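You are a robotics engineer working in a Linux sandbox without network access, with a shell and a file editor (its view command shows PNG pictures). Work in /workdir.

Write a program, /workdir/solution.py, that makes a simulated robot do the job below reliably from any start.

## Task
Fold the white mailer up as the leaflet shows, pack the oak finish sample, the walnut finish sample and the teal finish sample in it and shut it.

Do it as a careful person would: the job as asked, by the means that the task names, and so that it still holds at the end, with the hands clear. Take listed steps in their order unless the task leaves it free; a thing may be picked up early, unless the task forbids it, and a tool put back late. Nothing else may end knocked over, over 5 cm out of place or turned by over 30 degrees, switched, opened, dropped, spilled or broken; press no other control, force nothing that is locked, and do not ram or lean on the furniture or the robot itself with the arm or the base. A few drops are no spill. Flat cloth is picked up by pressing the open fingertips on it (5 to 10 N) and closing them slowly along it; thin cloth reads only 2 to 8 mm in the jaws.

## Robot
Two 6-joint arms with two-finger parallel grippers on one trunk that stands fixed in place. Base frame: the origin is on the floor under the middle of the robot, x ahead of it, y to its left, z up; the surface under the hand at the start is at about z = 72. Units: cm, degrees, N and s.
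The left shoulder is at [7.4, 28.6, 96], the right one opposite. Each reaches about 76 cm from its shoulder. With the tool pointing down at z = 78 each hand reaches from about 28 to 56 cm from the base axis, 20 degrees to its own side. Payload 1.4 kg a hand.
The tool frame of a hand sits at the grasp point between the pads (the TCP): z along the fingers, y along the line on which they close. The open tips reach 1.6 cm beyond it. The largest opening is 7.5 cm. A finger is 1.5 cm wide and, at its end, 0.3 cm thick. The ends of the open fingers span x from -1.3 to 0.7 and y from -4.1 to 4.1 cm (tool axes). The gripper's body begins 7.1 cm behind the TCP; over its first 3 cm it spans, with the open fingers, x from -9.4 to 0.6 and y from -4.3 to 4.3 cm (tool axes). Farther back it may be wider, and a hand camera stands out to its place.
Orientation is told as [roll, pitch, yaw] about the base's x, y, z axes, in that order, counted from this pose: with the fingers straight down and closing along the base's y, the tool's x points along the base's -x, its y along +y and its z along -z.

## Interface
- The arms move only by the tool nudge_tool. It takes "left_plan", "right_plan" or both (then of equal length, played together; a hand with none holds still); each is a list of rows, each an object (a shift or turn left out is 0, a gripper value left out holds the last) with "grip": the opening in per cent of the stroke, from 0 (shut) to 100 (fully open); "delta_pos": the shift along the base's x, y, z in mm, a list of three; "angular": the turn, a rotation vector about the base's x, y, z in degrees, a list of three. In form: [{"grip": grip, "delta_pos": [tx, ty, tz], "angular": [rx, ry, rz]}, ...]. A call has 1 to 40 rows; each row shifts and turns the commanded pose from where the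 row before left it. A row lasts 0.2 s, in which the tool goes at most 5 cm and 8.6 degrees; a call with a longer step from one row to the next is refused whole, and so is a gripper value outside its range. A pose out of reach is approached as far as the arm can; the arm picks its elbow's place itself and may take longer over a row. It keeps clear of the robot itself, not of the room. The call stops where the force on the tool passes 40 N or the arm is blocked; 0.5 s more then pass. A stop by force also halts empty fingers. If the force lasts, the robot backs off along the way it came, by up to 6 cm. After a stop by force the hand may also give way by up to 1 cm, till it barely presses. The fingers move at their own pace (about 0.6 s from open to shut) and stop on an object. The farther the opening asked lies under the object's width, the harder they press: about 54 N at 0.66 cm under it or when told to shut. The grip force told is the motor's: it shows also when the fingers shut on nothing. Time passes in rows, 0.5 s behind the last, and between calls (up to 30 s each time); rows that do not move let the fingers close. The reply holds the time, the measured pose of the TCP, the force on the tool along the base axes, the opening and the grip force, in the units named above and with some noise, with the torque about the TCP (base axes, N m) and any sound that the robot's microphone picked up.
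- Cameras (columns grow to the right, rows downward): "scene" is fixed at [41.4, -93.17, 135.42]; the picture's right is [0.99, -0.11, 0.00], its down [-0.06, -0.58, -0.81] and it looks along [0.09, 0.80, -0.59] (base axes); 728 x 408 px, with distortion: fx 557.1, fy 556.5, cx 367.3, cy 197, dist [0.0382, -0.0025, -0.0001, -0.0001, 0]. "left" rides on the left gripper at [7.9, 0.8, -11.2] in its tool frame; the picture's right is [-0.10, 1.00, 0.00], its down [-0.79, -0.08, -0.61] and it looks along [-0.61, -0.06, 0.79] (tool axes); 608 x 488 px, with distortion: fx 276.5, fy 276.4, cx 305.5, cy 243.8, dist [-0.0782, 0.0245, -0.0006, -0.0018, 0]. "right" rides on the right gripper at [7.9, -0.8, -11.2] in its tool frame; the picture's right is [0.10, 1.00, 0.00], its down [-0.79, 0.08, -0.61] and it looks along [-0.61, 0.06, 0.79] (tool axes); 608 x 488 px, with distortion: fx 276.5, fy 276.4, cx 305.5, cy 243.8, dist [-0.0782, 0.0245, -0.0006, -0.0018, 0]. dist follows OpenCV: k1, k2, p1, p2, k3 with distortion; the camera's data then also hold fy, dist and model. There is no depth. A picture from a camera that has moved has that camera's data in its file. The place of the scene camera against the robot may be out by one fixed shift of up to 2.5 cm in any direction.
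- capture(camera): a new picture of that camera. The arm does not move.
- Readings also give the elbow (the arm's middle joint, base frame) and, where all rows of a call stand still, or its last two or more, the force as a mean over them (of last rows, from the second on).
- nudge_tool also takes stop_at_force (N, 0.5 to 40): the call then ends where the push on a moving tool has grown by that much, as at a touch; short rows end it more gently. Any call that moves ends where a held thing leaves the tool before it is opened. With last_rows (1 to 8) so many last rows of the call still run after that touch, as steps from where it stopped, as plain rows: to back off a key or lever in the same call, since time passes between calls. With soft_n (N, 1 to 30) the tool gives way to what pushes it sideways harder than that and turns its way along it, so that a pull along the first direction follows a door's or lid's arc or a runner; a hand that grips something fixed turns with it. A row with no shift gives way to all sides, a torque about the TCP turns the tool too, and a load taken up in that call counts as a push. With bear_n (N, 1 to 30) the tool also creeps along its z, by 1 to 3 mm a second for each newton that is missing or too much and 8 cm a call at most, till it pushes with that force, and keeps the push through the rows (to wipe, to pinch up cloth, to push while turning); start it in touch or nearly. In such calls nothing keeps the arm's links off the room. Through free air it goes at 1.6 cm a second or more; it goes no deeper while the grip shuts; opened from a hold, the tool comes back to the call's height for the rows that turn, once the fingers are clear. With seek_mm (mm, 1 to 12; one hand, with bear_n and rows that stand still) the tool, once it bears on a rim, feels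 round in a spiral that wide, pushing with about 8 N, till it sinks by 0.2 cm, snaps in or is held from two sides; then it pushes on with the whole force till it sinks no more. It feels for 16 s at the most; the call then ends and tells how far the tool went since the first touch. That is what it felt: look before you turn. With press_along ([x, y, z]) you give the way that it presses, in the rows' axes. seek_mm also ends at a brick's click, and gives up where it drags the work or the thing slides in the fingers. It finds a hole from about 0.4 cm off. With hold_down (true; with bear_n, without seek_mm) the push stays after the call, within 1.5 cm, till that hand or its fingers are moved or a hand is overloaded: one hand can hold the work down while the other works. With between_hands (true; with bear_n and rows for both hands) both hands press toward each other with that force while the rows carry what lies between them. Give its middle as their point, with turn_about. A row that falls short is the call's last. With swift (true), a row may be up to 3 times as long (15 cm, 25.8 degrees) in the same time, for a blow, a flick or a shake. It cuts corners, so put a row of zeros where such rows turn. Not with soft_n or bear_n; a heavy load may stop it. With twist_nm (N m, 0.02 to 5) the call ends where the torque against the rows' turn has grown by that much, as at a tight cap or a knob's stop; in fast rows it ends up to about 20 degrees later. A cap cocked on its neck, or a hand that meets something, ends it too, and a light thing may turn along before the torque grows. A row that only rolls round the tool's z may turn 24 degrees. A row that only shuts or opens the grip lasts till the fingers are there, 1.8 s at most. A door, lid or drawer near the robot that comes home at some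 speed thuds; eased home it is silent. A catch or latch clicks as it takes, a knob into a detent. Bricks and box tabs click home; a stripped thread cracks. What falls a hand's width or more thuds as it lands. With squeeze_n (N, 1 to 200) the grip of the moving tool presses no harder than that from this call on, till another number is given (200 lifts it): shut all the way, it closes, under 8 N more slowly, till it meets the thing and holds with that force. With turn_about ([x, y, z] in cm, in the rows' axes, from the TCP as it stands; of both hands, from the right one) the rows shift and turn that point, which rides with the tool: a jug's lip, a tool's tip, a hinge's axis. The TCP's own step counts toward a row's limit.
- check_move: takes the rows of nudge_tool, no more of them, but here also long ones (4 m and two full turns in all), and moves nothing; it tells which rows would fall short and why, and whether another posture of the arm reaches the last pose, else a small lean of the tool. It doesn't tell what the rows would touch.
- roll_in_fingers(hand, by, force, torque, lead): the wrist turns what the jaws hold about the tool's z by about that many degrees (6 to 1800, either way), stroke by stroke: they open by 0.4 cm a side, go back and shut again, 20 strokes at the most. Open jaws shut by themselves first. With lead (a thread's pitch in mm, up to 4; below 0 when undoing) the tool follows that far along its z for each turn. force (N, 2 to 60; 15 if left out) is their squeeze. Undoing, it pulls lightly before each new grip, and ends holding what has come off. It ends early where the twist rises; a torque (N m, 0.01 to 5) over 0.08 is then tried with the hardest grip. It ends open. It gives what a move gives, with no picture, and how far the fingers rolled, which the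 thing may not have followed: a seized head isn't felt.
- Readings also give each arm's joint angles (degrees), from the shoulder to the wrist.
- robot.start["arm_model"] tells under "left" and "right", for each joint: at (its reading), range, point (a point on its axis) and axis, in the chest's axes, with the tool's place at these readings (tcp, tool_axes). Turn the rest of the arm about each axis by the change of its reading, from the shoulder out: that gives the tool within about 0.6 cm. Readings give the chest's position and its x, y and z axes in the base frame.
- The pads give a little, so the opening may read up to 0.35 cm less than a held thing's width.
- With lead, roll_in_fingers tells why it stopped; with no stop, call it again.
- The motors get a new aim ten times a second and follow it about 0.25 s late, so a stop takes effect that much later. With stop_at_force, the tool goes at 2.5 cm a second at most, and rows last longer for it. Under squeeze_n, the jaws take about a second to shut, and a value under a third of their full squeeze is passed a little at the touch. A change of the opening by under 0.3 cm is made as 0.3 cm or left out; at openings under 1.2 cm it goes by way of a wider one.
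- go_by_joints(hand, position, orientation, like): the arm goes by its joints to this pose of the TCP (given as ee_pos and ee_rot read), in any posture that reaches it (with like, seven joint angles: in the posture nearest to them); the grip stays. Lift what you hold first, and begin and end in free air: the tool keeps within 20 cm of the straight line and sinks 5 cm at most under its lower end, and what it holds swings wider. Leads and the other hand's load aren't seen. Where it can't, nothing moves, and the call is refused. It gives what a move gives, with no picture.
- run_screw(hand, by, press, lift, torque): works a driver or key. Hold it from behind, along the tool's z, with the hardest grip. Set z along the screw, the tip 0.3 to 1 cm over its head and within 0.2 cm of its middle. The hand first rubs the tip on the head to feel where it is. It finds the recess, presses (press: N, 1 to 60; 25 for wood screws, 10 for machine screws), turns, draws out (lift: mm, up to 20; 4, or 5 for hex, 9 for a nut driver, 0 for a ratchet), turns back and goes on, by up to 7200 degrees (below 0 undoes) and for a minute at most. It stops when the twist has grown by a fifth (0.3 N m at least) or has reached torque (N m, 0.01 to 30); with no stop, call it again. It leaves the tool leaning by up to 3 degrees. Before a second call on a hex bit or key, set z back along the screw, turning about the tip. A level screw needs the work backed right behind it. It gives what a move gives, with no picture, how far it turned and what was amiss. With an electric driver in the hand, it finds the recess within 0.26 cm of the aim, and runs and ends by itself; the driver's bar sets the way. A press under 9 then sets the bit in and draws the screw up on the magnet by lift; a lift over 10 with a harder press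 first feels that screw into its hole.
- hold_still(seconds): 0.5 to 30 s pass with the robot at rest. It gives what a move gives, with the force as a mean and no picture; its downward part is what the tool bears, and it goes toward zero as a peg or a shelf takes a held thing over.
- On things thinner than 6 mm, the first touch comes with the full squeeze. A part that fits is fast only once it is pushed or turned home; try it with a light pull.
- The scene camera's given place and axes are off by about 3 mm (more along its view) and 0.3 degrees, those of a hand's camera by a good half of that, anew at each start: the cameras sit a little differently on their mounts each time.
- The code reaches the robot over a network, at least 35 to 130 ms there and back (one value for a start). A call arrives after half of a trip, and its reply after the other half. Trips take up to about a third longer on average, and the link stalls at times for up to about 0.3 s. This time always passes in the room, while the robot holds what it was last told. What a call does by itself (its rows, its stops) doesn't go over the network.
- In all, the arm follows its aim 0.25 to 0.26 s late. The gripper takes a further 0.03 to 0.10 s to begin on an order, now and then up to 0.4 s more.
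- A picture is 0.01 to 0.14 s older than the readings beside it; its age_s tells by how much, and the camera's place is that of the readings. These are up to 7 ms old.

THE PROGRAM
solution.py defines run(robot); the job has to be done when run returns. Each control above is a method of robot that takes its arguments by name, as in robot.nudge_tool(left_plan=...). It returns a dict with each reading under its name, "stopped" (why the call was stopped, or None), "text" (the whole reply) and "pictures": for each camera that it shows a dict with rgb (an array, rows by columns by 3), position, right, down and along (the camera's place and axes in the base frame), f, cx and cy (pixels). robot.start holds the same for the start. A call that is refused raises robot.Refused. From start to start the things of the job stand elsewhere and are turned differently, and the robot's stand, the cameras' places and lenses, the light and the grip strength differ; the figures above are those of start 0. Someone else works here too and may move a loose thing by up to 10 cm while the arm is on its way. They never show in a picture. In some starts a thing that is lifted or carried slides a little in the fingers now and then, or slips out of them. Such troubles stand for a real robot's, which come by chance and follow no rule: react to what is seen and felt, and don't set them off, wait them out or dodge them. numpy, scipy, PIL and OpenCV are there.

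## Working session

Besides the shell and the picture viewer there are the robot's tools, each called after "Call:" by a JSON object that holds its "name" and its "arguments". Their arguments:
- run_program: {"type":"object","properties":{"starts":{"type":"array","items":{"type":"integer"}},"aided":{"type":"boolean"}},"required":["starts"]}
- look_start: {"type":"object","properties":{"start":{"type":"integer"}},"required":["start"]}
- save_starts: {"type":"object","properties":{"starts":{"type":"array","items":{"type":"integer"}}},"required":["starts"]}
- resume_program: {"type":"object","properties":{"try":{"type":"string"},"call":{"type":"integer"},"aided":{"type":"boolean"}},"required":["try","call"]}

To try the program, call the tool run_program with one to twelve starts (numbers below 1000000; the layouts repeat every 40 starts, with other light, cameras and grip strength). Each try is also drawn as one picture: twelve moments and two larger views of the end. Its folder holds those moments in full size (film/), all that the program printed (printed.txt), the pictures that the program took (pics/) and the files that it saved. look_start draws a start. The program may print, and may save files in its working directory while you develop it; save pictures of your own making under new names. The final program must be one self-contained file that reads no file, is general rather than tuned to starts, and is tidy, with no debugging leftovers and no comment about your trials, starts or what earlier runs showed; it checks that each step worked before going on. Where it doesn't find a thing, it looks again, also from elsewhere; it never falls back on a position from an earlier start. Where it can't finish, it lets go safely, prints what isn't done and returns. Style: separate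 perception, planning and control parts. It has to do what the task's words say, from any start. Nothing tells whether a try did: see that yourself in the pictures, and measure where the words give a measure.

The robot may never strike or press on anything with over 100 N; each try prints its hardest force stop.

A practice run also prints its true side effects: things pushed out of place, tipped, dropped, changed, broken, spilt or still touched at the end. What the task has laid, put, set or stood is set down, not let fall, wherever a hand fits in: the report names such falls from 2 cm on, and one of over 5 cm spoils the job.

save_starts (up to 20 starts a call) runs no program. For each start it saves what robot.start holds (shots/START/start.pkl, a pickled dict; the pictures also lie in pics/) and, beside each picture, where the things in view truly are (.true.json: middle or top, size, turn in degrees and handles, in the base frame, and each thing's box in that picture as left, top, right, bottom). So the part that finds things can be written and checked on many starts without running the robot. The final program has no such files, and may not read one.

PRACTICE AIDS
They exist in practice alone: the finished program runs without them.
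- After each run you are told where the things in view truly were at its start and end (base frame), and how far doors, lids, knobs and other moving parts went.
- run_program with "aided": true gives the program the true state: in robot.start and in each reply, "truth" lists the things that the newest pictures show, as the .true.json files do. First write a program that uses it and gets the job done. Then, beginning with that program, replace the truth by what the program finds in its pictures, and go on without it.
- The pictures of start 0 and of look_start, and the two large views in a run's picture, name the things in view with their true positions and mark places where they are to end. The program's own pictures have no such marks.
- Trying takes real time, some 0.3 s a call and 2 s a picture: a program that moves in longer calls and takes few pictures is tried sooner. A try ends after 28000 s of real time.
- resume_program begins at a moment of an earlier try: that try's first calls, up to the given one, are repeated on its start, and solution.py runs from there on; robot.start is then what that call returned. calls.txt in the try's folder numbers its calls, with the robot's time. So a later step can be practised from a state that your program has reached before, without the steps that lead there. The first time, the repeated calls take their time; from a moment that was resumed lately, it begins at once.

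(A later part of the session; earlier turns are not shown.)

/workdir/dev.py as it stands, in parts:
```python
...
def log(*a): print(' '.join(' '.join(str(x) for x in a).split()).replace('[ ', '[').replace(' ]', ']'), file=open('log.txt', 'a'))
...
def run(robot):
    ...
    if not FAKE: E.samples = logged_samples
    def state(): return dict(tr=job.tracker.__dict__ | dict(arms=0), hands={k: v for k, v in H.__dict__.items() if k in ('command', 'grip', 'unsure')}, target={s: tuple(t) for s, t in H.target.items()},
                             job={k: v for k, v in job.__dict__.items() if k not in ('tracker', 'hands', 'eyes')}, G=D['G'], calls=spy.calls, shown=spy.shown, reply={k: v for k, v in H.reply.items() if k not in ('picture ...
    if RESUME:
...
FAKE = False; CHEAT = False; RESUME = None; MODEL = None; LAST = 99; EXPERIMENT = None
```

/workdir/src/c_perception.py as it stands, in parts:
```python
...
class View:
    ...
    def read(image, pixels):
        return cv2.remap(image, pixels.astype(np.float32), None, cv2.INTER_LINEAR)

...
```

Call:
{"name": "run_program", "arguments": {"starts": [21,2,33], "aided": true}}

```text
start 21: the program ran to its end; ended at 0 s after 0 calls; force stops 0; side effects: none; picture: runs/071_start21/film.png
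truly, at the start (base frame, cm): white mailer middle [40.7, 5.3, 72.1], turned -67.0 degrees; oak finish sample middle [36.9, -24.5, 74.2], turned -94.0 degrees; white mailer inside top [41.0, 5.5, 72.3], turned -67.0 degrees; walnut finish sample middle [45.8, -25.0, 74.2], turned -94.0 degrees; teal finish sample middle [54.8, -25.6, 74.2], turned -94.0 degrees; white mailer front wall middle [32.5, 1.8, 72.1], turned to 0.0 degrees (shut 90.0, open 0.0); white mailer left front ear middle [27.9, 12.9, 72.1], turned to -0.0 degrees (shut 90.0, open 0.0); sample board middle [45.8, -25.0, 72.7], turned -94.0 degrees; white mailer right front ear middle [37.3, -9.2, 72.1], turned to -0.0 degrees (shut 90.0, open 0.0); white mailer left outer wall middle [35.5, 17.3, 72.1], turned to -0.0 degrees (shut 90.0, open 0.0); white mailer right inner wall middle [48.6, -13.3, 72.1], turned to 0.0 degrees (shut 90.0, open 0.0); white mailer left wall top middle [34.1, 20.6, 72.1], turned to 0.0 degrees (shut 90.0, open 0.0); white mailer right wall top middle [47.2, -10.0, 72.1], turned to 0.0 degrees (shut 90.0, open 0.0); white mailer right outer wall middle [45.8, -6.7, 72.1], turned to -0.0 degrees (shut 90.0, open 0.0); white mailer left inner wall middle [32.7, 23.9, 72.1], turned to 0.0 degrees (shut 90.0, open 0.0); white mailer back wall middle [48.9, 8.8, 72.1], turned to -0.0 degrees (shut 90.0, open 0.0)
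truly, at the end (base frame, cm): white mailer middle [40.7, 5.3, 72.1], turned -67.0 degrees; oak finish sample middle [36.9, -24.5, 74.2], turned -94.0 degrees; white mailer inside top [41.0, 5.5, 72.3], turned -67.0 degrees; walnut finish sample middle [45.8, -25.0, 74.2], turned -94.0 degrees; teal finish sample middle [54.8, -25.6, 74.2], turned -94.0 degrees; white mailer front wall middle [32.5, 1.8, 72.1], turned to 0.0 degrees (shut 90.0, open 0.0); white mailer left front ear middle [27.9, 12.9, 72.1], turned to -0.0 degrees (shut 90.0, open 0.0); sample board middle [45.8, -25.0, 72.7], turned -94.0 degrees; white mailer right front ear middle [37.3, -9.2, 72.1], turned to -0.0 degrees (shut 90.0, open 0.0); white mailer left outer wall middle [35.5, 17.3, 72.1], turned to -0.0 degrees (shut 90.0, open 0.0); white mailer right inner wall middle [48.6, -13.3, 72.1], turned to 0.0 degrees (shut 90.0, open 0.0); white mailer left wall top middle [34.1, 20.6, 72.1], turned to 0.0 degrees (shut 90.0, open 0.0); white mailer right wall top middle [47.2, -10.0, 72.1], turned to 0.0 degrees (shut 90.0, open 0.0); white mailer right outer wall middle [45.8, -6.7, 72.1], turned to -0.0 degrees (shut 90.0, open 0.0); white mailer left inner wall middle [32.7, 23.9, 72.1], turned to 0.0 degrees (shut 90.0, open 0.0); white mailer back wall middle [48.9, 8.8, 72.1], turned to -0.0 degrees (shut 90.0, open 0.0)
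truly, parts that move: white mailer front wall turns from 90 (shut) to 0 (open) degrees: 0 at the start, 0 to 0 on the way, 0 at the end; white mailer left front ear turns from 90 (shut) to 0 (open) degrees: -0 at the start, -0 to -0 on the way, -0 at the end; white mailer right front ear turns from 90 (shut) to 0 (open) degrees: -0 at the start, -0 to -0 on the way, -0 at the end; white mailer left outer wall turns from 90 (shut) to 0 (open) degrees: -0 at the start, -0 to -0 on the way, -0 at the end; white mailer right inner wall turns from 90 (shut) to 0 (open) degrees: 0 at the start, 0 to 0 on the way, 0 at the end; white mailer left wall top turns from 90 (shut) to 0 (open) degrees: 0 at the start, 0 to 0 on the way, 0 at the end; white mailer right wall top turns from 90 (shut) to 0 (open) degrees: 0 at the start, 0 to 0 on the way, 0 at the end; white mailer right outer wall turns from 90 (shut) to 0 (open) degrees: -0 at the start, -0 to -0 on the way, -0 at the end
Traceback (most recent call last):
  File "solution.py", line 1533, in run
    else: _final_run(robot)
          ~~~~~~~~~~^^^^^^^
  File "solution.py", line 1420, in run
    step()
    ~~~~^^
  File "solution.py", line 1522, in f
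    if not FAKE and not any(c['step'] == i for c in D['ck']): D['ck'].append(pickle.loads(pickle.dumps(dict(state(), step=i))))
                                                                                          ~~~~~~~~~~~~^^^^^^^^^^^^^^^^^^^^^^^
AttributeError: Can't get local object 'run.<locals>.<lambda>'

start 2: the program ran to its end; ended at 0 s after 0 calls; force stops 0; side effects: none; picture: runs/071_start2/film.png
truly, at the start (base frame, cm): white mailer middle [28.4, 10.1, 72.1], turned -57.0 degrees; oak finish sample middle [27.1, -22.4, 74.2], turned -124.0 degrees; white mailer inside top [28.8, 10.3, 72.3], turned -57.0 degrees; walnut finish sample middle [34.5, -27.4, 74.2], turned -124.0 degrees; teal finish sample middle [42.0, -32.4, 74.2], turned -124.0 degrees; sample board middle [34.5, -27.4, 72.7], turned -124.0 degrees; white mailer front wall middle [21.0, 5.3, 72.1], turned to 0.0 degrees (shut 90.0, open 0.0); white mailer right front ear middle [27.5, -4.8, 72.1], turned to -0.0 degrees (shut 90.0, open 0.0); white mailer right outer wall middle [35.5, -1.0, 72.1], turned to -0.0 degrees (shut 90.0, open 0.0); white mailer right wall top middle [37.4, -4.0, 72.1], turned to 0.0 degrees (shut 90.0, open 0.0); white mailer back wall middle [35.9, 14.9, 72.1], turned to -0.0 degrees (shut 90.0, open 0.0); white mailer right back ear middle [42.3, 4.7, 72.1], turned to 0.0 degrees (shut 90.0, open 0.0); white mailer left front ear middle [14.6, 15.5, 72.1], turned to -0.0 degrees (shut 90.0, open 0.0); white mailer right inner wall middle [39.3, -6.9, 72.1], turned to 0.0 degrees (shut 90.0, open 0.0); white mailer left outer wall middle [21.4, 21.1, 72.1], turned to -0.0 degrees (shut 90.0, open 0.0); white mailer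 left back ear middle [29.3, 24.9, 72.1], turned to 0.0 degrees (shut 90.0, open 0.0)
truly, at the end (base frame, cm): white mailer middle [28.4, 10.1, 72.1], turned -57.0 degrees; oak finish sample middle [27.1, -22.4, 74.2], turned -124.0 degrees; white mailer inside top [28.8, 10.3, 72.3], turned -57.0 degrees; walnut finish sample middle [34.5, -27.4, 74.2], turned -124.0 degrees; teal finish sample middle [42.0, -32.4, 74.2], turned -124.0 degrees; sample board middle [34.5, -27.4, 72.7], turned -124.0 degrees; white mailer front wall middle [21.0, 5.3, 72.1], turned to 0.0 degrees (shut 90.0, open 0.0); white mailer right front ear middle [27.5, -4.8, 72.1], turned to -0.0 degrees (shut 90.0, open 0.0); white mailer right outer wall middle [35.5, -1.0, 72.1], turned to -0.0 degrees (shut 90.0, open 0.0); white mailer right wall top middle [37.4, -4.0, 72.1], turned to 0.0 degrees (shut 90.0, open 0.0); white mailer back wall middle [35.9, 14.9, 72.1], turned to -0.0 degrees (shut 90.0, open 0.0); white mailer right back ear middle [42.3, 4.7, 72.1], turned to 0.0 degrees (shut 90.0, open 0.0); white mailer left front ear middle [14.6, 15.5, 72.1], turned to -0.0 degrees (shut 90.0, open 0.0); white mailer right inner wall middle [39.3, -6.9, 72.1], turned to 0.0 degrees (shut 90.0, open 0.0); white mailer left outer wall middle [21.4, 21.1, 72.1], turned to -0.0 degrees (shut 90.0, open 0.0); white mailer left back ear middle [29.3, 24.9, 72.1], turned to 0.0 degrees (shut 90.0, open 0.0)
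truly, parts that move: white mailer front wall turns from 90 (shut) to 0 (open) degrees: 0 at the start, 0 to 0 on the way, 0 at the end; white mailer right front ear turns from 90 (shut) to 0 (open) degrees: -0 at the start, -0 to -0 on the way, -0 at the end; white mailer right outer wall turns from 90 (shut) to 0 (open) degrees: -0 at the start, -0 to -0 on the way, -0 at the end; white mailer right wall top turns from 90 (shut) to 0 (open) degrees: 0 at the start, 0 to 0 on the way, 0 at the end; white mailer back wall turns from 90 (shut) to 0 (open) degrees: -0 at the start, -0 to -0 on the way, -0 at the end; white mailer right back ear turns from 90 (shut) to 0 (open) degrees: 0 at the start, 0 to 0 on the way, 0 at the end; white mailer left front ear turns from 90 (shut) to 0 (open) degrees: -0 at the start, -0 to -0 on the way, -0 at the end; white mailer right inner wall turns from 90 (shut) to 0 (open) degrees: 0 at the start, 0 to 0 on the way, 0 at the end
Traceback (most recent call last):
  File "solution.py", line 1533, in run
    else: _final_run(robot)
          ~~~~~~~~~~^^^^^^^
  File "solution.py", line 1420, in run
    step()
    ~~~~^^
  File "solution.py", line 1522, in f
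    if not FAKE and not any(c['step'] == i for c in D['ck']): D['ck'].append(pickle.loads(pickle.dumps(dict(state(), step=i))))
                                                                                          ~~~~~~~~~~~~^^^^^^^^^^^^^^^^^^^^^^^
AttributeError: Can't get local object 'run.<locals>.<lambda>'

start 33: the program ran to its end; ended at 0 s after 0 calls; force stops 0; side effects: none; picture: runs/071_start33/film.png
truly, at the start (base frame, cm): white mailer middle [37.1, 26.6, 72.1], turned -88.0 degrees; oak finish sample middle [51.9, -16.7, 74.2], turned 85.0 degrees; white mailer inside top [37.5, 26.6, 72.3], turned -88.0 degrees; walnut finish sample middle [42.9, -15.9, 74.2], turned 85.0 degrees; teal finish sample middle [34.0, -15.2, 74.2], turned 85.0 degrees; lipping strip middle [35.0, -60.0, 90.9], turned 90.0 degrees; white mailer right front ear middle [28.7, 14.3, 72.1], turned to -0.0 degrees (shut 90.0, open 0.0); white mailer right outer wall middle [37.5, 13.5, 72.1], turned to -0.0 degrees (shut 90.0, open 0.0); white mailer front wall middle [28.2, 26.3, 72.1], turned to 0.0 degrees (shut 90.0, open 0.0); white mailer right wall top middle [37.7, 9.9, 72.1], turned to 0.0 degrees (shut 90.0, open 0.0); white mailer right inner wall middle [37.8, 6.4, 72.1], turned to 0.0 degrees (shut 90.0, open 0.0); white mailer right back ear middle [46.3, 14.9, 72.1], turned to 0.0 degrees (shut 90.0, open 0.0); painted trim middle [58.0, -61.0, 90.9], turned 90.0 degrees; white mailer back wall middle [46.0, 26.9, 72.1], turned to -0.0 degrees (shut 90.0, open 0.0); white mailer left front ear middle [27.9, 38.3, 72.1], turned to -0.0 degrees (shut 90.0, open 0.0); white mailer left outer wall middle [36.7, 39.7, 72.1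], turned to -0.0 degrees (shut 90.0, open 0.0)
truly, at the end (base frame, cm): white mailer middle [37.1, 26.6, 72.1], turned -88.0 degrees; oak finish sample middle [51.9, -16.7, 74.2], turned 85.0 degrees; white mailer inside top [37.5, 26.6, 72.3], turned -88.0 degrees; walnut finish sample middle [42.9, -15.9, 74.2], turned 85.0 degrees; teal finish sample middle [34.0, -15.2, 74.2], turned 85.0 degrees; lipping strip middle [35.0, -60.0, 90.9], turned 90.0 degrees; white mailer right front ear middle [28.7, 14.3, 72.1], turned to -0.0 degrees (shut 90.0, open 0.0); white mailer right outer wall middle [37.5, 13.5, 72.1], turned to -0.0 degrees (shut 90.0, open 0.0); white mailer front wall middle [28.2, 26.3, 72.1], turned to 0.0 degrees (shut 90.0, open 0.0); white mailer right wall top middle [37.7, 9.9, 72.1], turned to 0.0 degrees (shut 90.0, open 0.0); white mailer right inner wall middle [37.8, 6.4, 72.1], turned to 0.0 degrees (shut 90.0, open 0.0); white mailer right back ear middle [46.3, 14.9, 72.1], turned to 0.0 degrees (shut 90.0, open 0.0); painted trim middle [58.0, -61.0, 90.9], turned 90.0 degrees; white mailer back wall middle [46.0, 26.9, 72.1], turned to -0.0 degrees (shut 90.0, open 0.0); white mailer left front ear middle [27.9, 38.3, 72.1], turned to -0.0 degrees (shut 90.0, open 0.0); white mailer left outer wall middle [36.7, 39.7, 72.1], turned to -0.0 degrees (shut 90.0, open 0.0)
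truly, parts that move: white mailer right front ear turns from 90 (shut) to 0 (open) degrees: -0 at the start, -0 to -0 on the way, -0 at the end; white mailer right outer wall turns from 90 (shut) to 0 (open) degrees: -0 at the start, -0 to -0 on the way, -0 at the end; white mailer front wall turns from 90 (shut) to 0 (open) degrees: 0 at the start, 0 to 0 on the way, 0 at the end; white mailer right wall top turns from 90 (shut) to 0 (open) degrees: 0 at the start, 0 to 0 on the way, 0 at the end; white mailer right inner wall turns from 90 (shut) to 0 (open) degrees: 0 at the start, 0 to 0 on the way, 0 at the end; white mailer right back ear turns from 90 (shut) to 0 (open) degrees: 0 at the start, 0 to 0 on the way, 0 at the end; white mailer back wall turns from 90 (shut) to 0 (open) degrees: -0 at the start, -0 to -0 on the way, -0 at the end; white mailer left front ear turns from 90 (shut) to 0 (open) degrees: -0 at the start, -0 to -0 on the way, -0 at the end
Traceback (most recent call last):
  File "solution.py", line 1533, in run
    else: _final_run(robot)
          ~~~~~~~~~~^^^^^^^
  File "solution.py", line 1420, in run
    step()
    ~~~~^^
  File "solution.py", line 1522, in f
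    if not FAKE and not any(c['step'] == i for c in D['ck']): D['ck'].append(pickle.loads(pickle.dumps(dict(state(), step=i))))
                                                                                          ~~~~~~~~~~~~^^^^^^^^^^^^^^^^^^^^^^^
AttributeError: Can't get local object 'run.<locals>.<lambda>'
```

```bash
cd /workdir && python - <<'E'
s=open('dev.py').read()
s=s.replace("if not FAKE and not any(","if not any(").replace("('tracker', 'hands', 'eyes')","('tracker', 'hands', 'eyes', 'steps')")
s=s.replace("dict(tr=job.tracker.__dict__ | dict(arms=0)","dict(tr={k: v for k, v in job.tracker.__dict__.items() if k not in ('arms', 'expect')}")
open('dev.py','w').write(s)
E
python off.py 21 | tail -2; python build.py cheat
cat > lg.sh <<'E'
#!/bin/bash
# lg.sh RUN_START [from step] [to step]
d=$(ls -d /workdir/runs/$(printf %03d ${1%%_*})_start${1##*_} ); awk -v a=${2:-0} -v b=${3:-99} '/^== /{s=$2} s>=a&&s<=b' $d/log.txt | cut -c1-${W:-230}
E
```

```text
The mailer is folded, packed and shut.
time 490
```

Call:
{"name": "run_program", "arguments": {"starts": [21,2], "aided": true}}

```text
start 21: the program ran to its end; ended at 310 s after 163 calls; force stops 0; side effects: sample mailer right side is still touched; sample mailer right inner is still touched; sample mailer right roll is still touched; picture: runs/072_start21/film.png
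truly, at the start (base frame, cm): white mailer middle [40.7, 5.3, 72.1], turned -67.0 degrees; oak finish sample middle [36.9, -24.5, 74.2], turned -94.0 degrees; white mailer inside top [41.0, 5.5, 72.3], turned -67.0 degrees; walnut finish sample middle [45.8, -25.0, 74.2], turned -94.0 degrees; teal finish sample middle [54.8, -25.6, 74.2], turned -94.0 degrees; white mailer front wall middle [32.5, 1.8, 72.1], turned to 0.0 degrees (shut 90.0, open 0.0); white mailer left front ear middle [27.9, 12.9, 72.1], turned to -0.0 degrees (shut 90.0, open 0.0); sample board middle [45.8, -25.0, 72.7], turned -94.0 degrees; white mailer right front ear middle [37.3, -9.2, 72.1], turned to -0.0 degrees (shut 90.0, open 0.0); white mailer left outer wall middle [35.5, 17.3, 72.1], turned to -0.0 degrees (shut 90.0, open 0.0); white mailer right inner wall middle [48.6, -13.3, 72.1], turned to 0.0 degrees (shut 90.0, open 0.0); white mailer left wall top middle [34.1, 20.6, 72.1], turned to 0.0 degrees (shut 90.0, open 0.0); white mailer right wall top middle [47.2, -10.0, 72.1], turned to 0.0 degrees (shut 90.0, open 0.0); white mailer right outer wall middle [45.8, -6.7, 72.1], turned to -0.0 degrees (shut 90.0, open 0.0); white mailer left inner wall middle [32.7, 23.9, 72.1], turned to 0.0 degrees (shut 90.0, open 0.0); white mailer back wall middle [48.9, 8.8, 72.1], turned to -0.0 degrees (shut 90.0, open 0.0)
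truly, at the end (base frame, cm): white mailer middle [39.6, 11.6, 72.2], turned -84.0 degrees; oak finish sample middle [36.9, -24.5, 74.2], turned -94.0 degrees; white mailer inside top [40.0, 11.6, 72.3], turned -84.0 degrees; walnut finish sample middle [45.8, -25.0, 74.2], turned -94.0 degrees; teal finish sample middle [54.8, -25.6, 74.2], turned -94.0 degrees; white mailer right outer wall middle [40.6, 1.8, 75.4], turned to 90.4 degrees (shut 90.0, open 0.0); white mailer right inner wall middle [40.6, 2.4, 75.8], turned to 119.1 degrees (shut 90.0, open 0.0); white mailer right back ear middle [44.2, 2.5, 75.6], turned to 89.9 degrees (shut 90.0, open 0.0); white mailer right wall top middle [40.6, 2.1, 78.8], turned to 60.6 degrees (shut 90.0, open 0.0); white mailer right front ear middle [37.5, 1.8, 75.2], turned to 89.9 degrees (shut 90.0, open 0.0); white mailer right lid wing middle [47.9, 1.2, 84.1], turned to 1.3 degrees (shut 90.0, open 0.0); white mailer back wall middle [45.7, 12.2, 75.4], turned to 82.0 degrees (shut 90.0, open 0.0); white mailer left lid wing middle [45.6, 23.3, 84.1], turned to 1.5 degrees (shut 90.0, open 0.0); white mailer front wall middle [34.1, 11.0, 75.4], turned to 91.3 degrees (shut 90.0, open 0.0); white mailer left inner wall middle [37.6, 31.7, 72.4], turned to 0.4 degrees (shut 90.0, open 0.0); white mailer left wall top middle [38.0, 28.2, 72.2], turned to 1.1 degrees (shut 90.0, open 0.0)
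truly, parts that move: white mailer front wall turns from 90 (shut) to 0 (open) degrees: 0 at the start, 0 to 135.2 on the way, 91.3 at the end; white mailer left front ear turns from 90 (shut) to 0 (open) degrees: -0 at the start, -1.6 to -0 on the way, -1.3 at the end; white mailer right front ear turns from 90 (shut) to 0 (open) degrees: -0 at the start, -1.6 to 148.9 on the way, 89.9 at the end; white mailer left outer wall turns from 90 (shut) to 0 (open) degrees: -0 at the start, -0.2 to 2.5 on the way, 0.4 at the end; white mailer right inner wall turns from 90 (shut) to 0 (open) degrees: 0 at the start, 0 to 123.2 on the way, 119.1 at the end; white mailer left wall top turns from 90 (shut) to 0 (open) degrees: 0 at the start, 0 to 3.1 on the way, 1.1 at the end; white mailer right wall top turns from 90 (shut) to 0 (open) degrees: 0 at the start, 0 to 63.8 on the way, 60.6 at the end; white mailer right outer wall turns from 90 (shut) to 0 (open) degrees: -0 at the start, -0.2 to 90.4 on the way, 90.4 at the end
Stopped, as the right wall does not click home. Not done: lock the right wall, move the mailer, fold the left ears, lock the left wall, fold the left wing, free the right hand, pack the oak sample, pack the walnut sample, pack the teal sample, hold the mailer, fold the right wing, fold the tuck flap, shut the lid.

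start 2: the program ran to its end; ended at 89 s after 71 calls; force stops 0; side effects: none; picture: runs/072_start2/film.png
truly, at the start (base frame, cm): white mailer middle [28.4, 10.1, 72.1], turned -57.0 degrees; oak finish sample middle [27.1, -22.4, 74.2], turned -124.0 degrees; white mailer inside top [28.8, 10.3, 72.3], turned -57.0 degrees; walnut finish sample middle [34.5, -27.4, 74.2], turned -124.0 degrees; teal finish sample middle [42.0, -32.4, 74.2], turned -124.0 degrees; sample board middle [34.5, -27.4, 72.7], turned -124.0 degrees; white mailer front wall middle [21.0, 5.3, 72.1], turned to 0.0 degrees (shut 90.0, open 0.0); white mailer right front ear middle [27.5, -4.8, 72.1], turned to -0.0 degrees (shut 90.0, open 0.0); white mailer right outer wall middle [35.5, -1.0, 72.1], turned to -0.0 degrees (shut 90.0, open 0.0); white mailer right wall top middle [37.4, -4.0, 72.1], turned to 0.0 degrees (shut 90.0, open 0.0); white mailer back wall middle [35.9, 14.9, 72.1], turned to -0.0 degrees (shut 90.0, open 0.0); white mailer right back ear middle [42.3, 4.7, 72.1], turned to 0.0 degrees (shut 90.0, open 0.0); white mailer left front ear middle [14.6, 15.5, 72.1], turned to -0.0 degrees (shut 90.0, open 0.0); white mailer right inner wall middle [39.3, -6.9, 72.1], turned to 0.0 degrees (shut 90.0, open 0.0); white mailer left outer wall middle [21.4, 21.1, 72.1], turned to -0.0 degrees (shut 90.0, open 0.0); white mailer left back ear middle [29.3, 24.9, 72.1], turned to 0.0 degrees (shut 90.0, open 0.0)
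truly, at the end (base frame, cm): white mailer middle [40.5, 11.3, 72.2], turned -17.0 degrees; oak finish sample middle [27.1, -22.4, 74.2], turned -124.0 degrees; white mailer inside top [40.6, 11.7, 72.3], turned -17.0 degrees; walnut finish sample middle [34.5, -27.4, 74.2], turned -124.0 degrees; teal finish sample middle [42.0, -32.4, 74.2], turned -124.0 degrees; white mailer left back ear middle [31.7, 23.2, 72.2], turned to 0.0 degrees (shut 90.0, open 0.0); white mailer front wall middle [37.8, 2.8, 72.2], turned to 0.0 degrees (shut 90.0, open 0.0); white mailer left lid wing middle [35.2, 31.5, 72.2], turned to 0.1 degrees (shut 90.0, open 0.0); white mailer back wall middle [43.2, 19.8, 72.2], turned to -0.0 degrees (shut 90.0, open 0.0); white mailer left outer wall middle [28.0, 15.2, 72.2], turned to 0.0 degrees (shut 90.0, open 0.0); white mailer left front ear middle [26.4, 6.5, 72.2], turned to 0.0 degrees (shut 90.0, open 0.0); white mailer lid middle [45.8, 28.1, 72.2], turned to 0.0 degrees (shut 90.0, open 0.0); white mailer left wall top middle [24.6, 16.3, 72.2], turned to -0.0 degrees (shut 90.0, open 0.0); white mailer left inner wall middle [21.2, 17.3, 72.2], turned to 0.0 degrees (shut 90.0, open 0.0); white mailer right front ear middle [49.3, -0.7, 72.2], turned to 0.0 degrees (shut 90.0, open 0.0); white mailer tuck flap middle [48.3, 36.1, 72.2], turned to 0.0 degrees (shut 90.0, open 0.0)
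truly, parts that move: white mailer front wall turns from 90 (shut) to 0 (open) degrees: 0 at the start, 0 to 0 on the way, 0 at the end; white mailer right front ear turns from 90 (shut) to 0 (open) degrees: -0 at the start, -0 to -0 on the way, 0 at the end; white mailer right outer wall turns from 90 (shut) to 0 (open) degrees: -0 at the start, -0 to -0 on the way, 0 at the end; white mailer right wall top turns from 90 (shut) to 0 (open) degrees: 0 at the start, 0 to 0.1 on the way, 0.1 at the end; white mailer back wall turns from 90 (shut) to 0 (open) degrees: -0 at the start, -0 to -0 on the way, -0 at the end; white mailer right back ear turns from 90 (shut) to 0 (open) degrees: 0 at the start, 0 to 0 on the way, 0 at the end; white mailer left front ear turns from 90 (shut) to 0 (open) degrees: -0 at the start, -0 to -0 on the way, 0 at the end; white mailer right inner wall turns from 90 (shut) to 0 (open) degrees: 0 at the start, 0 to 0 on the way, 0 at the end
Stopped, as the blank does not follow the fingers. Not done: turn the blank, stand the back wall up, fold the front wall, fold the back wall, turn the mailer, fold the right ears, lock the right wall, move the mailer, fold the left ears, lock the left wall, fold the left wing, free the right hand, pack the oak sample, pack the walnut sample, pack the teal sample, hold the mailer, fold the right wing, fold the tuck flap, shut the lid.
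```

```bash
cd /workdir; ./lg.sh 72_21
```

```text
== 0 find the mailer and the samples call 0
LOOK 0 left share 0.97 score 171 [41.6 5.6 22.2]
2.3 survey:890 L[-3.7 12.3 19.9] o7.5 R[-11.4 -6.5 20.] o7.5
LOOK 1 left share 0.96 score 210 [41.6 5.7 23.5]
LOOK 2 right share 0.97 score 186 [40.5 5.4 23.1]
4.8 survey:890 L[0.8 14.2 14.1] o7.5 R[-9.4 -9.9 14.3] o7.5
LOOK 3 left share 0.92 score 166 [40.5 5.5 23.]
LOOK 4 right share 0.97 score 166 [40.5 5.4 22.9]
8.2 survey:890 L[5. 13.3 18.9] o7.5 R[-6.2 -12.4 18.7] o7.5
LOOK 5 left share 0.98 score 183 [40.5 5.3 22.8]
LOOK 6 right share 0.97 score 210 [40.6 5.4 22.8]
11.2 survey:890 L[-2.7 13.3 20.9] o7.5 R[-11.6 -7. 20.7] o7.5
LOOK 7 left share 0.96 score 198 [40.6 5.4 22.9]
LOOK 8 right share 0.98 score 195 [40.6 5.4 22.9]
13.6 find_samples:901 R[-17.2 -20.4 23.] o7.5
SAMPLES 9 t[12.6 -7.7 87.2] w[3.6 -7.1 86.4] o[-5.3 -6.5 86.]
== 1 turn the blank call 15
16.2 stroke:931 L[8.6 6.3 2.2] e[0.4 -0.2 0.4] o0.0 R[-7.8 -6.6 2.] e[0.4 -0. 0.2] o0.0
17.7 stroke:932 L[8.5 6.5 0.4] o0.0 R[-8.1 -6.8 0.3] o0.0
20.4 stroke:933 L[2.6 14.6 0.4] e[1. -0.8 0.1] o0.0 R[3.2 -5.6 0.3] e[-0.4 -0.2 -0.] o0.0 B[1.4 3.1 27.7]
21.7 stroke:939 L[1.7 15.4 0.4] e[1.4 -1. 0.1] o0.0 R[3.9 -5.4 0.2] o0.0 B[1.5 3.5 30.2]
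23.2 stroke:940 L[1.5 15.5 1.5] o0.0 R[3.3 -5.6 1.2] e[-0.3 -0.2 -0.6] o0.0 B[1.5 3.5 30.2]
25.4 see_blank:947 L[10.5 9. 18.8] o7.5 R[-13. 4.5 18.7] e[-0. -0.3 -0.3] o7.5 B[-1.9 0.1 -26.9]
LOOK 10 left share 0.98 score 173 [40.6 9.3 53.1]
LOOK 11 right share 0.97 score 179 [40.6 9.2 53.1]
28.5 stroke:931 L[9.7 3.9 2.2] e[0. -0.3 0.4] o0.0 R[-9.2 -4.4 1.9] e[0.4 -0.2 0.1] o0.0
30.2 stroke:932 L[9.8 3.9 0.4] e[0.2 -0.3 0.1] o0.0 R[-9.5 -4.3 0.3] o0.0
32.8 stroke:933 L[9.2 7.2 0.4] e[0.8 -1.6 0.1] o0.0 R[-5.7 -7. 0.2] e[-0.7 0.4 -0.1] o0.0 B[0.7 0.8 11.3]
34.3 stroke:939 L[8.3 9.1 0.4] e[0.9 -1.7 0.1] o0.0 R[-4.3 -7.6 0.2] o0.0 B[0.8 1.3 16.4]
35.3 stroke:939 L[8.1 9.2 0.4] e[0.7 -1.3 0.1] o0.0 R[-4.1 -7.6 0.3] e[1. -0.1 -0.] o0.0 B[0.8 1.3 17.]
36.5 stroke:939 L[8.1 9.3 0.4] e[0.4 -0.7 0.1] o0.0 R[-4.1 -7.6 0.3] e[2.1 -0.4 -0.] o0.0 B[0.8 1.3 17.]
38.0 stroke:940 L[8.3 8.8 1.5] o0.0 R[-5.3 -7.3 1.1] e[-0.2 0.1 -0.7] o0.0 B[0.8 1.3 17.]
40.0 see_blank:947 L[10.6 9.1 18.3] e[0. 0.1 -0.7] o7.5 R[-13.2 4.9 18.7] o7.5 B[-0.5 0.9 -9.9]
LOOK 12 left share 0.98 score 171 [40. 10.6 69.4]
LOOK 13 right share 0.97 score 162 [40. 10.6 69.5]
42.5 stroke:931 L[10. 2.8 1.8] o0.0 R[-10.1 -3.1 2.] e[-0. -0.3 0.2] o0.0
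44.2 stroke:932 L[10.1 2.8 0.3] o0.0 R[-10.2 -3. 0.3] o0.0
46.8 stroke:933 L[10.2 2.8 0.4] e[0.1 -1. 0.1] o0.0 R[-9.7 -4.5 0.2] e[-0.9 0.8 -0.1] o0.0 B[0.1 -0. 1.1]
48.1 stroke:939 L[10.3 3.3 0.5] e[0.3 -1.8 0.2] o0.0 R[-8.6 -5.5 0.2] e[-1. 0.7 -0.1] o0.0 B[0.4 -0. 2.9]
49.1 stroke:939 L[10.4 3.4 0.5] e[0.5 -2.3 0.2] o0.0 R[-8.4 -5.6 0.3] e[-0.6 0.4 -0.] o0.0 B[0.4 0.1 3.7]
50.5 stroke:940 L[10.1 3.8 1.5] o0.0 R[-8.9 -5.2 1.3] e[-0.2 0.1 -0.5] o0.0 B[0.4 0.1 3.7]
52.6 see_blank:947 L[10.7 8.6 18.7] e[0.1 -0.4 -0.3] o7.5 R[-13.2 4.4 18.8] e[-0.2 -0.4 -0.2] o7.5 B[-0.2 0.9 -6.9]
LOOK 14 left share 0.98 score 175 [40.2 11. 72.6]
LOOK 15 right share 0.96 score 159 [40.2 11. 72.7]
55.0 stroke:931 L[10.4 2.3 2.] e[0.2 -0.2 0.2] o0.0 R[-10.1 -2.8 2.2] e[0.1 -0.3 0.4] o0.0
56.6 stroke:932 L[10.4 2.4 0.3] o0.0 R[-10.3 -2.7 0.3] o0.0
59.3 stroke:933 L[10.3 2.3 0.4] e[0.2 -0.7 0.1] o0.0 R[-10.2 -3.8 0.3] e[-0.7 0.7 -0.] o0.0
60.5 stroke:939 L[10.3 2.4 0.4] e[0.4 -1.4 0.1] o0.0 R[-9.8 -4.5 0.2] e[-1.1 0.9 -0.1] o0.0
61.6 stroke:939 L[10.2 2.9 0.5] e[0.6 -1.7 0.2] o0.0 R[-9.5 -4.8 0.2] e[-1.1 0.6 -0.1] o0.0 B[0.1 0.1 2.8]
63.0 stroke:940 L[9.9 3.3 1.5] e[-0.1 0.3 -0.3] o0.0 R[-9.7 -4.5 1.4] e[-0.1 -0. -0.4] o0.0 B[0.1 0.1 2.8]
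65.1 see_blank:947 L[10.6 8.8 18.7] o7.5 R[-13.4 4.5 18.9] e[-0.4 -0.3 -0.1] o7.5 B[-0.1 0.9 -4.5]
LOOK 16 left share 0.98 score 175 [40.2 11. 74.8]
LOOK 17 right share 0.96 score 160 [40.2 11. 74.9]
== 2 stand the back wall up call 51
67.7 stand_back_w:973 L[10.3 -0.1 8.3] o0.0 R[-9.8 -4.2 7.9] o7.5
68.9 stand_back_w:974 L[10.4 -0.1 1.9] o0.0
71.8 stand_back_w:974 L[10.3 -0. 0.5] o0.0
73.0 lift_edge:1002 R[-9.7 -4.4 2.2] o7.5
74.3 lift_edge:1003 R[-9.7 -4.3 0.6] e[0.1 0. 0.7] o7.5
76.1 lift_edge:1004 R[-8.5 -4.2 0.7] o7.5 L[10.2 -0. 0.6] o0.0
79.0 lift_edge:1006 R[-4.2 -4.3 12.2] e[-0.3 0. -0.5] o7.5 bw=38 fw=7 B[1.2 0.1 0.6] tilt38
80.2 lift_edge:1008 R[-4.7 -4.5 12.9] e[-0.8 -0.2 0.4] o7.5 L[10.3 -0. 0.5] o0.0 bw=8 fw=0 tilt8
83.5 stand_back_w:976 R[-11.2 -3.7 0.8] e[-0.5 -0.2 -0.1] o0.0 tilt8
86.3 stand_back_w:978 R[1.8 -3.9 10.9] e[-1.1 -0.4 -0.7] o0.0 bw=71 B[3.9 0.1 0.6] tilt71
87.4 stand_back_w:979 R[5.3 -3.8 12.3] e[0.4 -0.3 0.8] o0.0 bw=89 B[5.5 0.1 0.6] tilt89
88.4 stand_back_w:979 R[7.9 -3.7 11.1] e[0.4 -0.2 0.7] o0.0 bw=101 B[6.8 0.1 0.6] tilt102
89.5 stand_back_w:979 R[10.1 -3.7 10.4] e[0.6 -0.2 1.3] o0.0 bw=113 B[7.9 0.1 0.6] tilt113
90.4 stand_back_w:979 R[11.9 -3.7 9.5] e[1. -0.2 1.8] o0.0 bw=124 B[8.8 0.2 0.6] tilt124
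91.2 stand_back_w:979 R[12.3 -3.6 8.2] e[0.9 -0.1 1.5] o0.0 bw=130 B[9.2 0.2 0.6] tilt130
100.5 stand_back_w:981 R[0.6 -3.7 11.3] e[0. -0.2 -0.4] o0.0 bw=76 B[4.3 0.1 0.6] tilt77
103.4 stand_back_w:982 L[5.8 -0.2 13.] o0.0 bw=72 B[4. 0.1 0.6] tilt73
108.4 stand_back_w:984 L[-0.2 -0.3 1.4] e[-0.6 -0.3 0.7] o0.0 R[-10.7 -3.7 0.9] o0.0 bw=62 fw=2 tilt9
111.1 stand_back_w:986 L[0.4 -0.4 0.5] e[-0.6 -0.4 0.1] o0.0 fw=12 B[0.5 -0. 0.6]
== 3 fold the front wall call 71
LOOK 18 right share 0.94 score 29 [40.2 11.3 75.7] bw 63/62 fw 10/12
LOOK 19 left FAILED [40.2 11.3 75.7] bw 62/62 fw 12/12
113.5 fold_front_w:1023 R[-10.6 -3.4 2.6] e[-0.5 0.1 -0.2] o0.0 fw=32 B[0.4 -0.1 0.9]
114.6 fold_front_w:1023 R[-8.2 -3.5 4.9] e[1.2 -0. 1.4] o0.0 fw=61 B[0.4 -0.1 0.9]
115.6 fold_front_w:1023 R[-6.5 -3.5 5.3] e[0.2 -0. 0.7] o0.0 fw=79 B[0.4 -0.1 0.9]
116.5 fold_front_w:1023 R[-4.9 -3.5 5.4] e[0.3 0. 0.9] o0.0 fw=96 B[0.4 -0.1 0.9]
117.3 fold_front_w:1023 R[-3.5 -3.6 4.8] e[0.6 -0.1 0.9] o0.0 fw=112 B[0.4 -0.1 0.9]
118.3 fold_front_w:1023 R[-3.5 -3.5 3.2] o0.0 fw=120 B[0.4 -0.1 0.9]
119.2 fold_front_w:1023 R[-2.7 -3.5 2.8] e[-0.5 0. -0.1] o0.0 fw=134 B[0.4 -0.1 0.9]
120.0 fold_front_w:1023 R[-2.7 -3.5 2.7] e[-0.9 -0. -0.3] o0.0 B[0.4 -0.1 0.9]
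140.7 fold_front_w:1025 R[-14.8 -2.1 16.9] o7.5 fw=80 B[0.4 -0.1 0.9]
LOOK 20 right share 0.89 score 126 [40.6 11.7 76.4] bw 59/62 fw 80/80
== 4 fold the back wall call 84
144.2 fold_back_wa:1043 R[-8.7 -0.2 0.9] o0.0
145.2 fold_back_wa:1044 R[-6.2 -0.4 0.8] e[-0. -0.4 0.1] o0.0
147.7 fold_back_wa:1046 L[2.7 0.4 12.1] e[-0.6 0.1 -0.3] o0.0
150.7 fold_back_wa:1047 L[14. -0.2 7.8] e[-0. -0.2 0.3] o0.0
152.4 fold_back_wa:1050 L[7.2 -0.1 7.7] e[-0.8 -0.1 0.8] o0.0 bw=79 B[-0.3 0.1 0.2]
153.4 fold_back_wa:1050 L[4.9 -0.2 7.2] e[-0.3 -0.2 0.2] o0.0 bw=94 B[-0.2 0.3 0.2] tilt3
154.4 fold_back_wa:1050 L[3.1 -0.2 6.6] o0.0 bw=111 B[-0.3 0.2 0.2] tilt2
155.5 fold_back_wa:1050 L[1.6 -0.2 5.7] e[0.3 -0.2 -0.1] o0.0 bw=127 B[-0.3 0.2 0.2]
156.5 fold_back_wa:1050 L[0.7 -0.3 4.9] e[0.9 -0.3 0.3] o0.0 bw=136 B[-0.5 0.2 -0.3]
157.4 fold_back_wa:1050 L[0.4 -0.4 4.8] e[0.9 -0.4 0.3] o0.0 bw=137 lbe=-3 rbe=-3 B[-0.6 0. -0.3]
158.2 fold_back_wa:1050 L[0.2 -0.3 4.6] e[0.8 -0.3 0.1] o0.0 lbe=-4 rbe=-4 B[-0.6 0. -0.3]
159.2 fold_back_wa:1050 L[0.1 -0.3 4.6] e[0.8 -0.3 0.1] o0.0 bw=139 lbe=-6 rbe=-6 B[-0.7 0.1 -0.3]
160.0 fold_back_wa:1050 L[0. -0.4 4.6] e[0.7 -0.4 -0.] o0.0 B[-0.8 0.1 -0.3]
183.3 fold_back_wa:1052 L[12.6 0.1 8.] e[-0.4 0.1 -0.] o0.0 bw=81 lbe=-1 B[-0.7 0.1 -0.3]
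186.7 fold_back_wa:1054 R[-15. -2.1 17.] o7.5 rbe=-1 B[-0.7 0.1 -0.3]
LOOK 21 right share 0.90 score 144 [40.5 11. 75.9] bw 80/81 fw 80/80 lid 1/0
== 5 turn the mailer call 101
189.3 hold_front_w:1064 R[-35.8 -0.5 21.8] e[0.3 -0.2 -0.2] o7.5
193.2 hold_front_w:1065 L[-7.3 7.9 17.3] e[-0.3 -0.1 0.3] o5.0
195.2 hold_front_w:1069 L[-6.4 5.2 3.7] o5.0
198.9 hold_front_w:1070 L[-6.3 5. 3.7] o0.2
205.1 carry:1083 L[3. 7.5 3.7] o0.2 bw=74 fw=90 B[-0.5 0.9 -74.8]
206.4 hold_front_w:1075 L[-5.1 4.9 3.7] o0.2 fw=93 B[-0. -0.2 1.1]
208.6 hold_front_w:1077 R[-6.9 -12.1 18.9] o7.5 B[-0. -0.2 1.1]
LOOK 22 right share 0.95 score 113 [39.5 10.8 0.8] bw 73/74 fw 92/93 lid -0/-0
== 6 fold the right ears call 109
211.5 fold_ear:1113 R[8.5 -13.2 1.7] o0.0
212.9 fold_ear:1114 R[5.6 -13.5 1.1] e[0.3 -0.1 -0.4] o0.0 rbe=15
213.9 fold_ear:1114 R[4.3 -12.8 1.6] e[0.3 -0. -0.3] o0.0 rbe=37
215.0 fold_ear:1114 R[2.7 -11.8 2.1] o0.0 rbe=62
216.0 fold_ear:1114 R[2.2 -9.9 2.7] o0.0 rbe=90
217.1 fold_ear:1114 R[2.7 -7.9 3.1] o0.0 rbe=117
218.1 fold_ear:1114 R[3.6 -6.8 3.3] o0.0 bw=68 rbe=135
225.2 fold_ear:1116 R[0.4 -17.9 8.8] e[0.4 0.1 -0.2] o0.0 rbe=78
229.0 fold_ear:1113 R[-7.3 -13.2 2.5] e[0.4 0.3 -0.3] o0.0
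230.2 fold_ear:1114 R[-4.7 -13. 2.8] e[-0.1 0.5 0.] o0.0 rfe=22
231.3 fold_ear:1114 R[-3.1 -12.5 2.8] e[-0.4 0.3 -0.] o0.0 rfe=50
232.3 fold_ear:1114 R[-2.2 -11.5 2.6] e[-0.8 -0.2 -0.2] o0.0 rfe=66
233.4 fold_ear:1114 R[-1.7 -10.7 2.7] e[-0.7 -0.8 -0.1] o0.0 rfe=80 B[0.4 0.3 2.2]
234.4 fold_ear:1114 R[-1.7 -8.5 2.6] e[-0.7 0.2 -0.2] o0.0 rfe=118 B[0.4 0.3 2.]
235.5 fold_ear:1114 R[-2. -6. 2.7] e[0. 0.5 -0.1] o0.0 rfe=147 B[0.4 0.3 2.2]
236.3 fold_ear:1114 R[-2.1 -5.9 2.9] e[0.8 0.5 0.1] o0.0 B[0.3 0.2 0.9]
237.1 fold_ear:1114 R[-2.4 -6.1 3.] e[0.8 0.8 0.2] o0.0 B[0.2 0.2 0.3]
238.0 fold_ear:1114 R[-2.6 -6.2 3.1] e[0.7 1. 0.3] o0.0 rfe=149
245.1 fold_ear:1116 R[0.3 -17.9 8.6] e[0.3 0.1 -0.4] o0.0 rfe=112
249.3 right_back_w:1135 R[13. -11.2 7.8] o0.0
252.0 right_back_w:1136 R[5.9 -11.4 10.2] e[1. -0.1 -0.4] o0.0 bw=91 rw=12
254.4 right_back_w:1137 R[0.3 -19.9 12.9] o0.0 bw=82 rw=1
256.0 fold_ears:1126 R[-6.7 -11.9 18.9] o7.5
LOOK 23 right share 0.95 score 128 [39.7 10.9 0.3] rfe 110/112 rbe 77/? bw 82/82 lid -0/0 rw 2/1
== 7 lock the right wall call 135
258.6 roll_side_wa:1152 R[0.3 -25.1 2.9] e[0.3 0.4 -0.1] o0.0
260.8 roll_side_wa:1153 L[-5.5 6.1 4.5] o0.2 R[0.3 -25.2 0.8] e[0.3 0.3 0.] o0.0 low=2 lwt=3 rfe=104 B[-0.3 0.5 -0.9] tilt6
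262.0 roll_side_wa:1154 R[0.5 -21.1 0.7] e[0.5 -0.1 -0.1] o0.0 B[-0.3 0.7 -0.9] tilt6
264.5 roll_side_wa:1155 L[-5.9 5.9 3.7] e[-0.3 0.8 -0.] o0.2 low=1 lwt=1 rfe=88 riw=4 row=7 rwt=5 B[-0.5 0.7 0.8]
266.9 roll_side_wa:1156 R[0.4 -11.1 10.2] e[0.4 -0.8 -0.7] o0.0 bw=77 rbe=85 riw=6 row=76 rwt=7 B[-0.5 0.7 0.8]
267.9 roll_side_wa:1159 R[0.4 -9.7 10.2] o3.0 rbe=90 rfe=90 row=90 rwt=9 B[-0.5 0.7 0.8]
269.0 roll_side_wa:1159 R[0.4 -9. 9.5] o5.0 riw=14 rwt=30 B[-0.5 0.7 0.8]
270.6 roll_side_wa:1159 R[0.3 -8.4 8.3] e[0.3 0.4 0.] o6.5 rbe=94 rwt=58 B[-0.5 0.7 0.8]
271.6 roll_side_wa:1159 R[0.4 -8.2 7.1] e[0.4 0.2 0.4] o6.5 riw=30 rwt=64 B[-0.5 0.7 0.8]
272.6 roll_side_wa:1161 R[0.7 -7.9 5.4] e[0.4 0.5 0.4] o5.5 riw=59 B[-0.5 0.7 0.8]
273.6 roll_side_wa:1161 R[1.2 -7.1 4.6] e[0.9 1.5 1.] o4.2 riw=67 B[-0.5 0.7 0.8]
276.5 roll_side_wa:1161 R[1.2 -7.9 4.] e[0.9 1.2 1.2] o2.5 rbe=93 riw=100 rwt=54 B[-0.5 0.7 0.8] stopped in row 1 (right hand): the held thing left the tool; the commanded pose is now the measured onet: 276.5
277.8 roll_side_wa:1163 R[1.4 -7.6 2.8] e[0.9 1.1 1.1] o3.2 rwt=52 B[-0.5 0.7 0.8]
279.6 roll_side_wa:1164 R[1.4 -8.8 2.7] e[0.9 0.6 1.] o0.8 bw=79 rbe=90 riw=123 rwt=56 B[-0.5 0.7 0.8]
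283.1 roll_side_wa:1165 R[2. -8.8 2.7] e[-1.4 0.6 -0.6] o1.4 rwt=51 B[-0.2 0.7 1.9]
284.9 lock_right_w:1186 L[-5.5 5.7 3.6] e[-0.1 0.6 -0.1] o0.4 B[0.1 0.6 1.4]
287.7 lock_right_w:1187 R[2.5 -8.8 2.5] e[-0.9 0.5 0.1] o1.0 bw=81 riw=121 rwt=57 B[0.1 0.6 1.9]
289.2 let_go:1091 L[-5. 5.6 3.5] e[0.4 -0.1 -0.1] o0.4 B[0.6 0.6 1.4]
291.1 let_go:1092 L[-5.1 5.7 3.5] o3.0 rwt=59 B[0.6 0.6 1.4]
292.4 let_go:1093 L[-5.4 7. 8.9] e[-0.3 0.1 -0.5] o3.0 B[0.6 0.6 1.4]
296.8 lock_right_w:1195 L[8.7 7.3 8.4] o0.0 B[0.6 0.6 1.4]
299.0 lock_right_w:1196 L[7. 7.7 7.9] e[0.6 0.4 -0.6] o0.0 lw=2 lid=5 riw=120 B[-0.1 0.7 4.8]
300.6 press_home:1173 R[2.7 -8.5 2.5] e[-0.6 0.8 0.1] o0.9 B[-0.2 0.7 5.4]
303.1 press_home:1173 R[2.7 -8.4 2.5] e[-0.6 1. 0.1] o0.9 B[-0.2 0.7 5.4]
305.4 press_home:1173 R[2.6 -8.3 2.4] e[-0.7 1.1 -0.] o0.9 B[-0.2 0.7 5.4]
307.4 press_home:1173 R[2.4 -8.5 1.9] e[-0.9 0.9 -0.5] o0.9 B[-0.2 0.7 5.4]
310.3 lock_right_w:1200 L[1.1 21.2 12.1] e[0.1 0.2 -0.4] o0.0 rwt=61 B[-0.2 0.7 5.4]
!! TROUBLE the right wall does not click home
END t 310 cpu 6 bw=81 fw=93 lbe=-1 rbe=90 rfe=90 rw=1 low=1 lwt=1 riw=120 row=90 rwt=61 lw=2 lid=5
```

```bash
cd /workdir && ./lg.sh 72_2 | head -48
```

```text
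== 0 find the mailer and the samples call 0
LOOK 0 left share 0.96 score 174 [27.3 9.8 31.7]
4.0 survey:890 L[7.6 7. 20.] o7.5 R[-2.9 -9.8 20.2] o7.5
LOOK 1 left share 0.99 score 166 [27. 9.8 31.8]
LOOK 2 right share 0.99 score 163 [27.6 9.8 32.2]
6.1 survey:890 L[10.6 8.6 14.2] o7.5 R[-2.9 -13.4 14.4] e[0.3 0. 0.4] o7.5
LOOK 3 left share 0.99 score 147 [27.5 9.9 32.]
LOOK 4 right share 0.96 score 133 [27.6 9.9 32.1]
9.2 survey:890 L[14.4 7.2 19.1] o7.5 R[-0.5 -16.4 18.9] o7.5
LOOK 5 left share 0.97 score 134 [27.6 9.8 32.1]
LOOK 6 right share 0.96 score 173 [27.6 9.9 32.1]
11.9 survey:890 L[7.1 8.3 21.] o7.5 R[-4.8 -10.2 20.8] o7.5
LOOK 7 left share 0.99 score 170 [27.6 9.9 32.1]
LOOK 8 right share 0.99 score 138 [27.7 9.9 32.1]
14.2 find_samples:901 R[-11.1 -28.2 23.1] o7.5
SAMPLES 9 t[-1.2 -14.8 56.4] w[-8.6 -9.8 56.] o[-15.9 -4.6 58.]
== 1 turn the blank call 15
17.1 stroke:931 L[10. 8. 2.1] e[0.1 -0.3 0.3] o0.0 R[1.4 -5.9 2.2] e[0.2 -0.2 0.4] o0.0
18.6 stroke:932 L[9.9 8.1 0.5] o0.0 R[1.2 -5.9 0.4] o0.0
21.2 stroke:933 L[21.1 2.6 0.5] e[-0.7 0.5 0.2] o0.0 R[12.3 -11.8 0.3] e[-0.7 0. -0.] o0.0 B[7.9 -3.6 -2.8]
22.2 stroke:939 L[22. 2.1 0.5] e[-0.6 0.5 0.2] o0.0 R[12.9 -12.1 0.3] e[-1. -0.2 0.] o0.0 B[8.6 -3.8 -4.1]
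23.3 stroke:940 L[21.6 2.2 1.5] e[-0.2 0.1 -0.3] o0.0 R[12.6 -11.8 1.4] e[-0.5 0. -0.4] o0.0 B[8.6 -3.8 -4.1]
25.5 see_blank:947 L[0.4 13.9 19.] o7.5 R[-12.3 -6.4 19.] o7.5 B[-3.3 2.4 -4.1]
LOOK 10 left share 0.97 score 146 [36.9 11.2 28.3]
LOOK 11 right share 0.98 score 195 [36.9 11.2 28.4]
27.6 stroke:931 L[8.7 5.9 2.1] e[0.2 -0.2 0.3] o0.0 R[-8.3 -6.2 1.9] o0.0
29.2 stroke:932 L[8.6 6.1 0.5] o0.0 R[-8.5 -6.3 0.4] o0.0
31.7 stroke:933 L[4.7 7.8 0.5] e[0.7 -0.5 0.2] o0.0 R[2.3 -12.5 0.3] e[-0.8 0.2 0.] o0.0 B[0.2 -0.7 17.6]
32.7 stroke:939 L[4.1 8. 0.6] e[1. -0.9 0.3] o0.0 R[3.3 -12.7 0.3] e[-0.7 0.1 -0.] o0.0 B[0.1 -0.8 20.]
33.8 stroke:940 L[3.8 8.4 1.5] e[-0.2 0.1 -0.3] o0.0 R[2.4 -12.5 1.1] e[-0.7 0.2 -0.7] o0.0 B[0.1 -0.8 19.6]
35.8 see_blank:947 L[10.7 9.2 18.9] o7.5 R[-13.1 4.7 18.8] o7.5 B[-1.1 3.5 -32.]
LOOK 12 left share 0.98 score 160 [37.3 10.7 48.4]
LOOK 13 right share 0.97 score 178 [37.3 10.6 48.4]
38.4 stroke:931 L[9.5 4.3 2.] o0.0 R[-9.4 -4.4 2.] o0.0
40.0 stroke:932 L[9.6 4.5 0.4] o0.0 R[-9.6 -4.6 0.3] o0.0
42.6 stroke:933 L[8.7 5.8 0.6] e[0.3 -0.6 0.3] o0.0 R[-3.5 -11. 0.3] e[-0.6 0.4 0.] o0.0 B[0.6 -0.5 9.5]
43.6 stroke:939 L[8.4 6.2 0.5] e[0.3 -0.8 0.2] o0.0 R[-2.7 -11.5 0.3] e[-0.5 0.4 0.] o0.0 B[0.5 -0.6 11.6]
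44.7 stroke:940 L[8.1 6.7 1.7] e[-0.3 0.4 -0.1] o0.0 R[-3.3 -11.1 1.4] e[-0.4 0.3 -0.4] o0.0 B[0.5 -0.6 11.6]
46.7 see_blank:947 L[10.5 9.1 18.9] o7.5 R[-13. 4.9 19.] o7.5 B[-0.9 2.8 -20.]
LOOK 14 left share 0.98 score 162 [38. 10.6 60.]
LOOK 15 right share 0.97 score 156 [38. 10.6 60.1]
48.8 stroke:931 L[10. 3.5 2.1] e[0.1 -0.1 0.3] o0.0 R[-10. -3.6 1.9] o0.0
50.4 stroke:932 L[10.1 3.5 0.5] o0.0 R[-9.9 -3.5 0.4] o0.0
52.9 stroke:933 L[9.9 3.9 0.5] e[-0. -0.5 0.2] o0.0 R[-6.9 -8.3 0.3] e[-0.7 0.9 0.] o0.0 B[0.4 -0.5 3.8]
54.1 stroke:939 L[9.9 4.2 0.5] e[-0. -0.7 0.2] o0.0 R[-5.9 -9.5 0.4] e[-0.6 0.6 0.1] o0.0 B[0.4 -0.6 5.8]
55.4 stroke:940 L[9.7 4.6 1.5] e[-0.2 0.2 -0.3] o0.0 R[-6.7 -8.9 1.1] e[-0.5 0.2 -0.7] o0.0 B[0.4 -0.6 5.8]
57.4 see_blank:947 L[10.9 9. 18.8] o7.5 R[-13. 4.7 18.7] o7.5 B[-0.7 2.1 -14.1]
LOOK 16 left share 0.98 score 170 [38.7 10.7 65.6]
```

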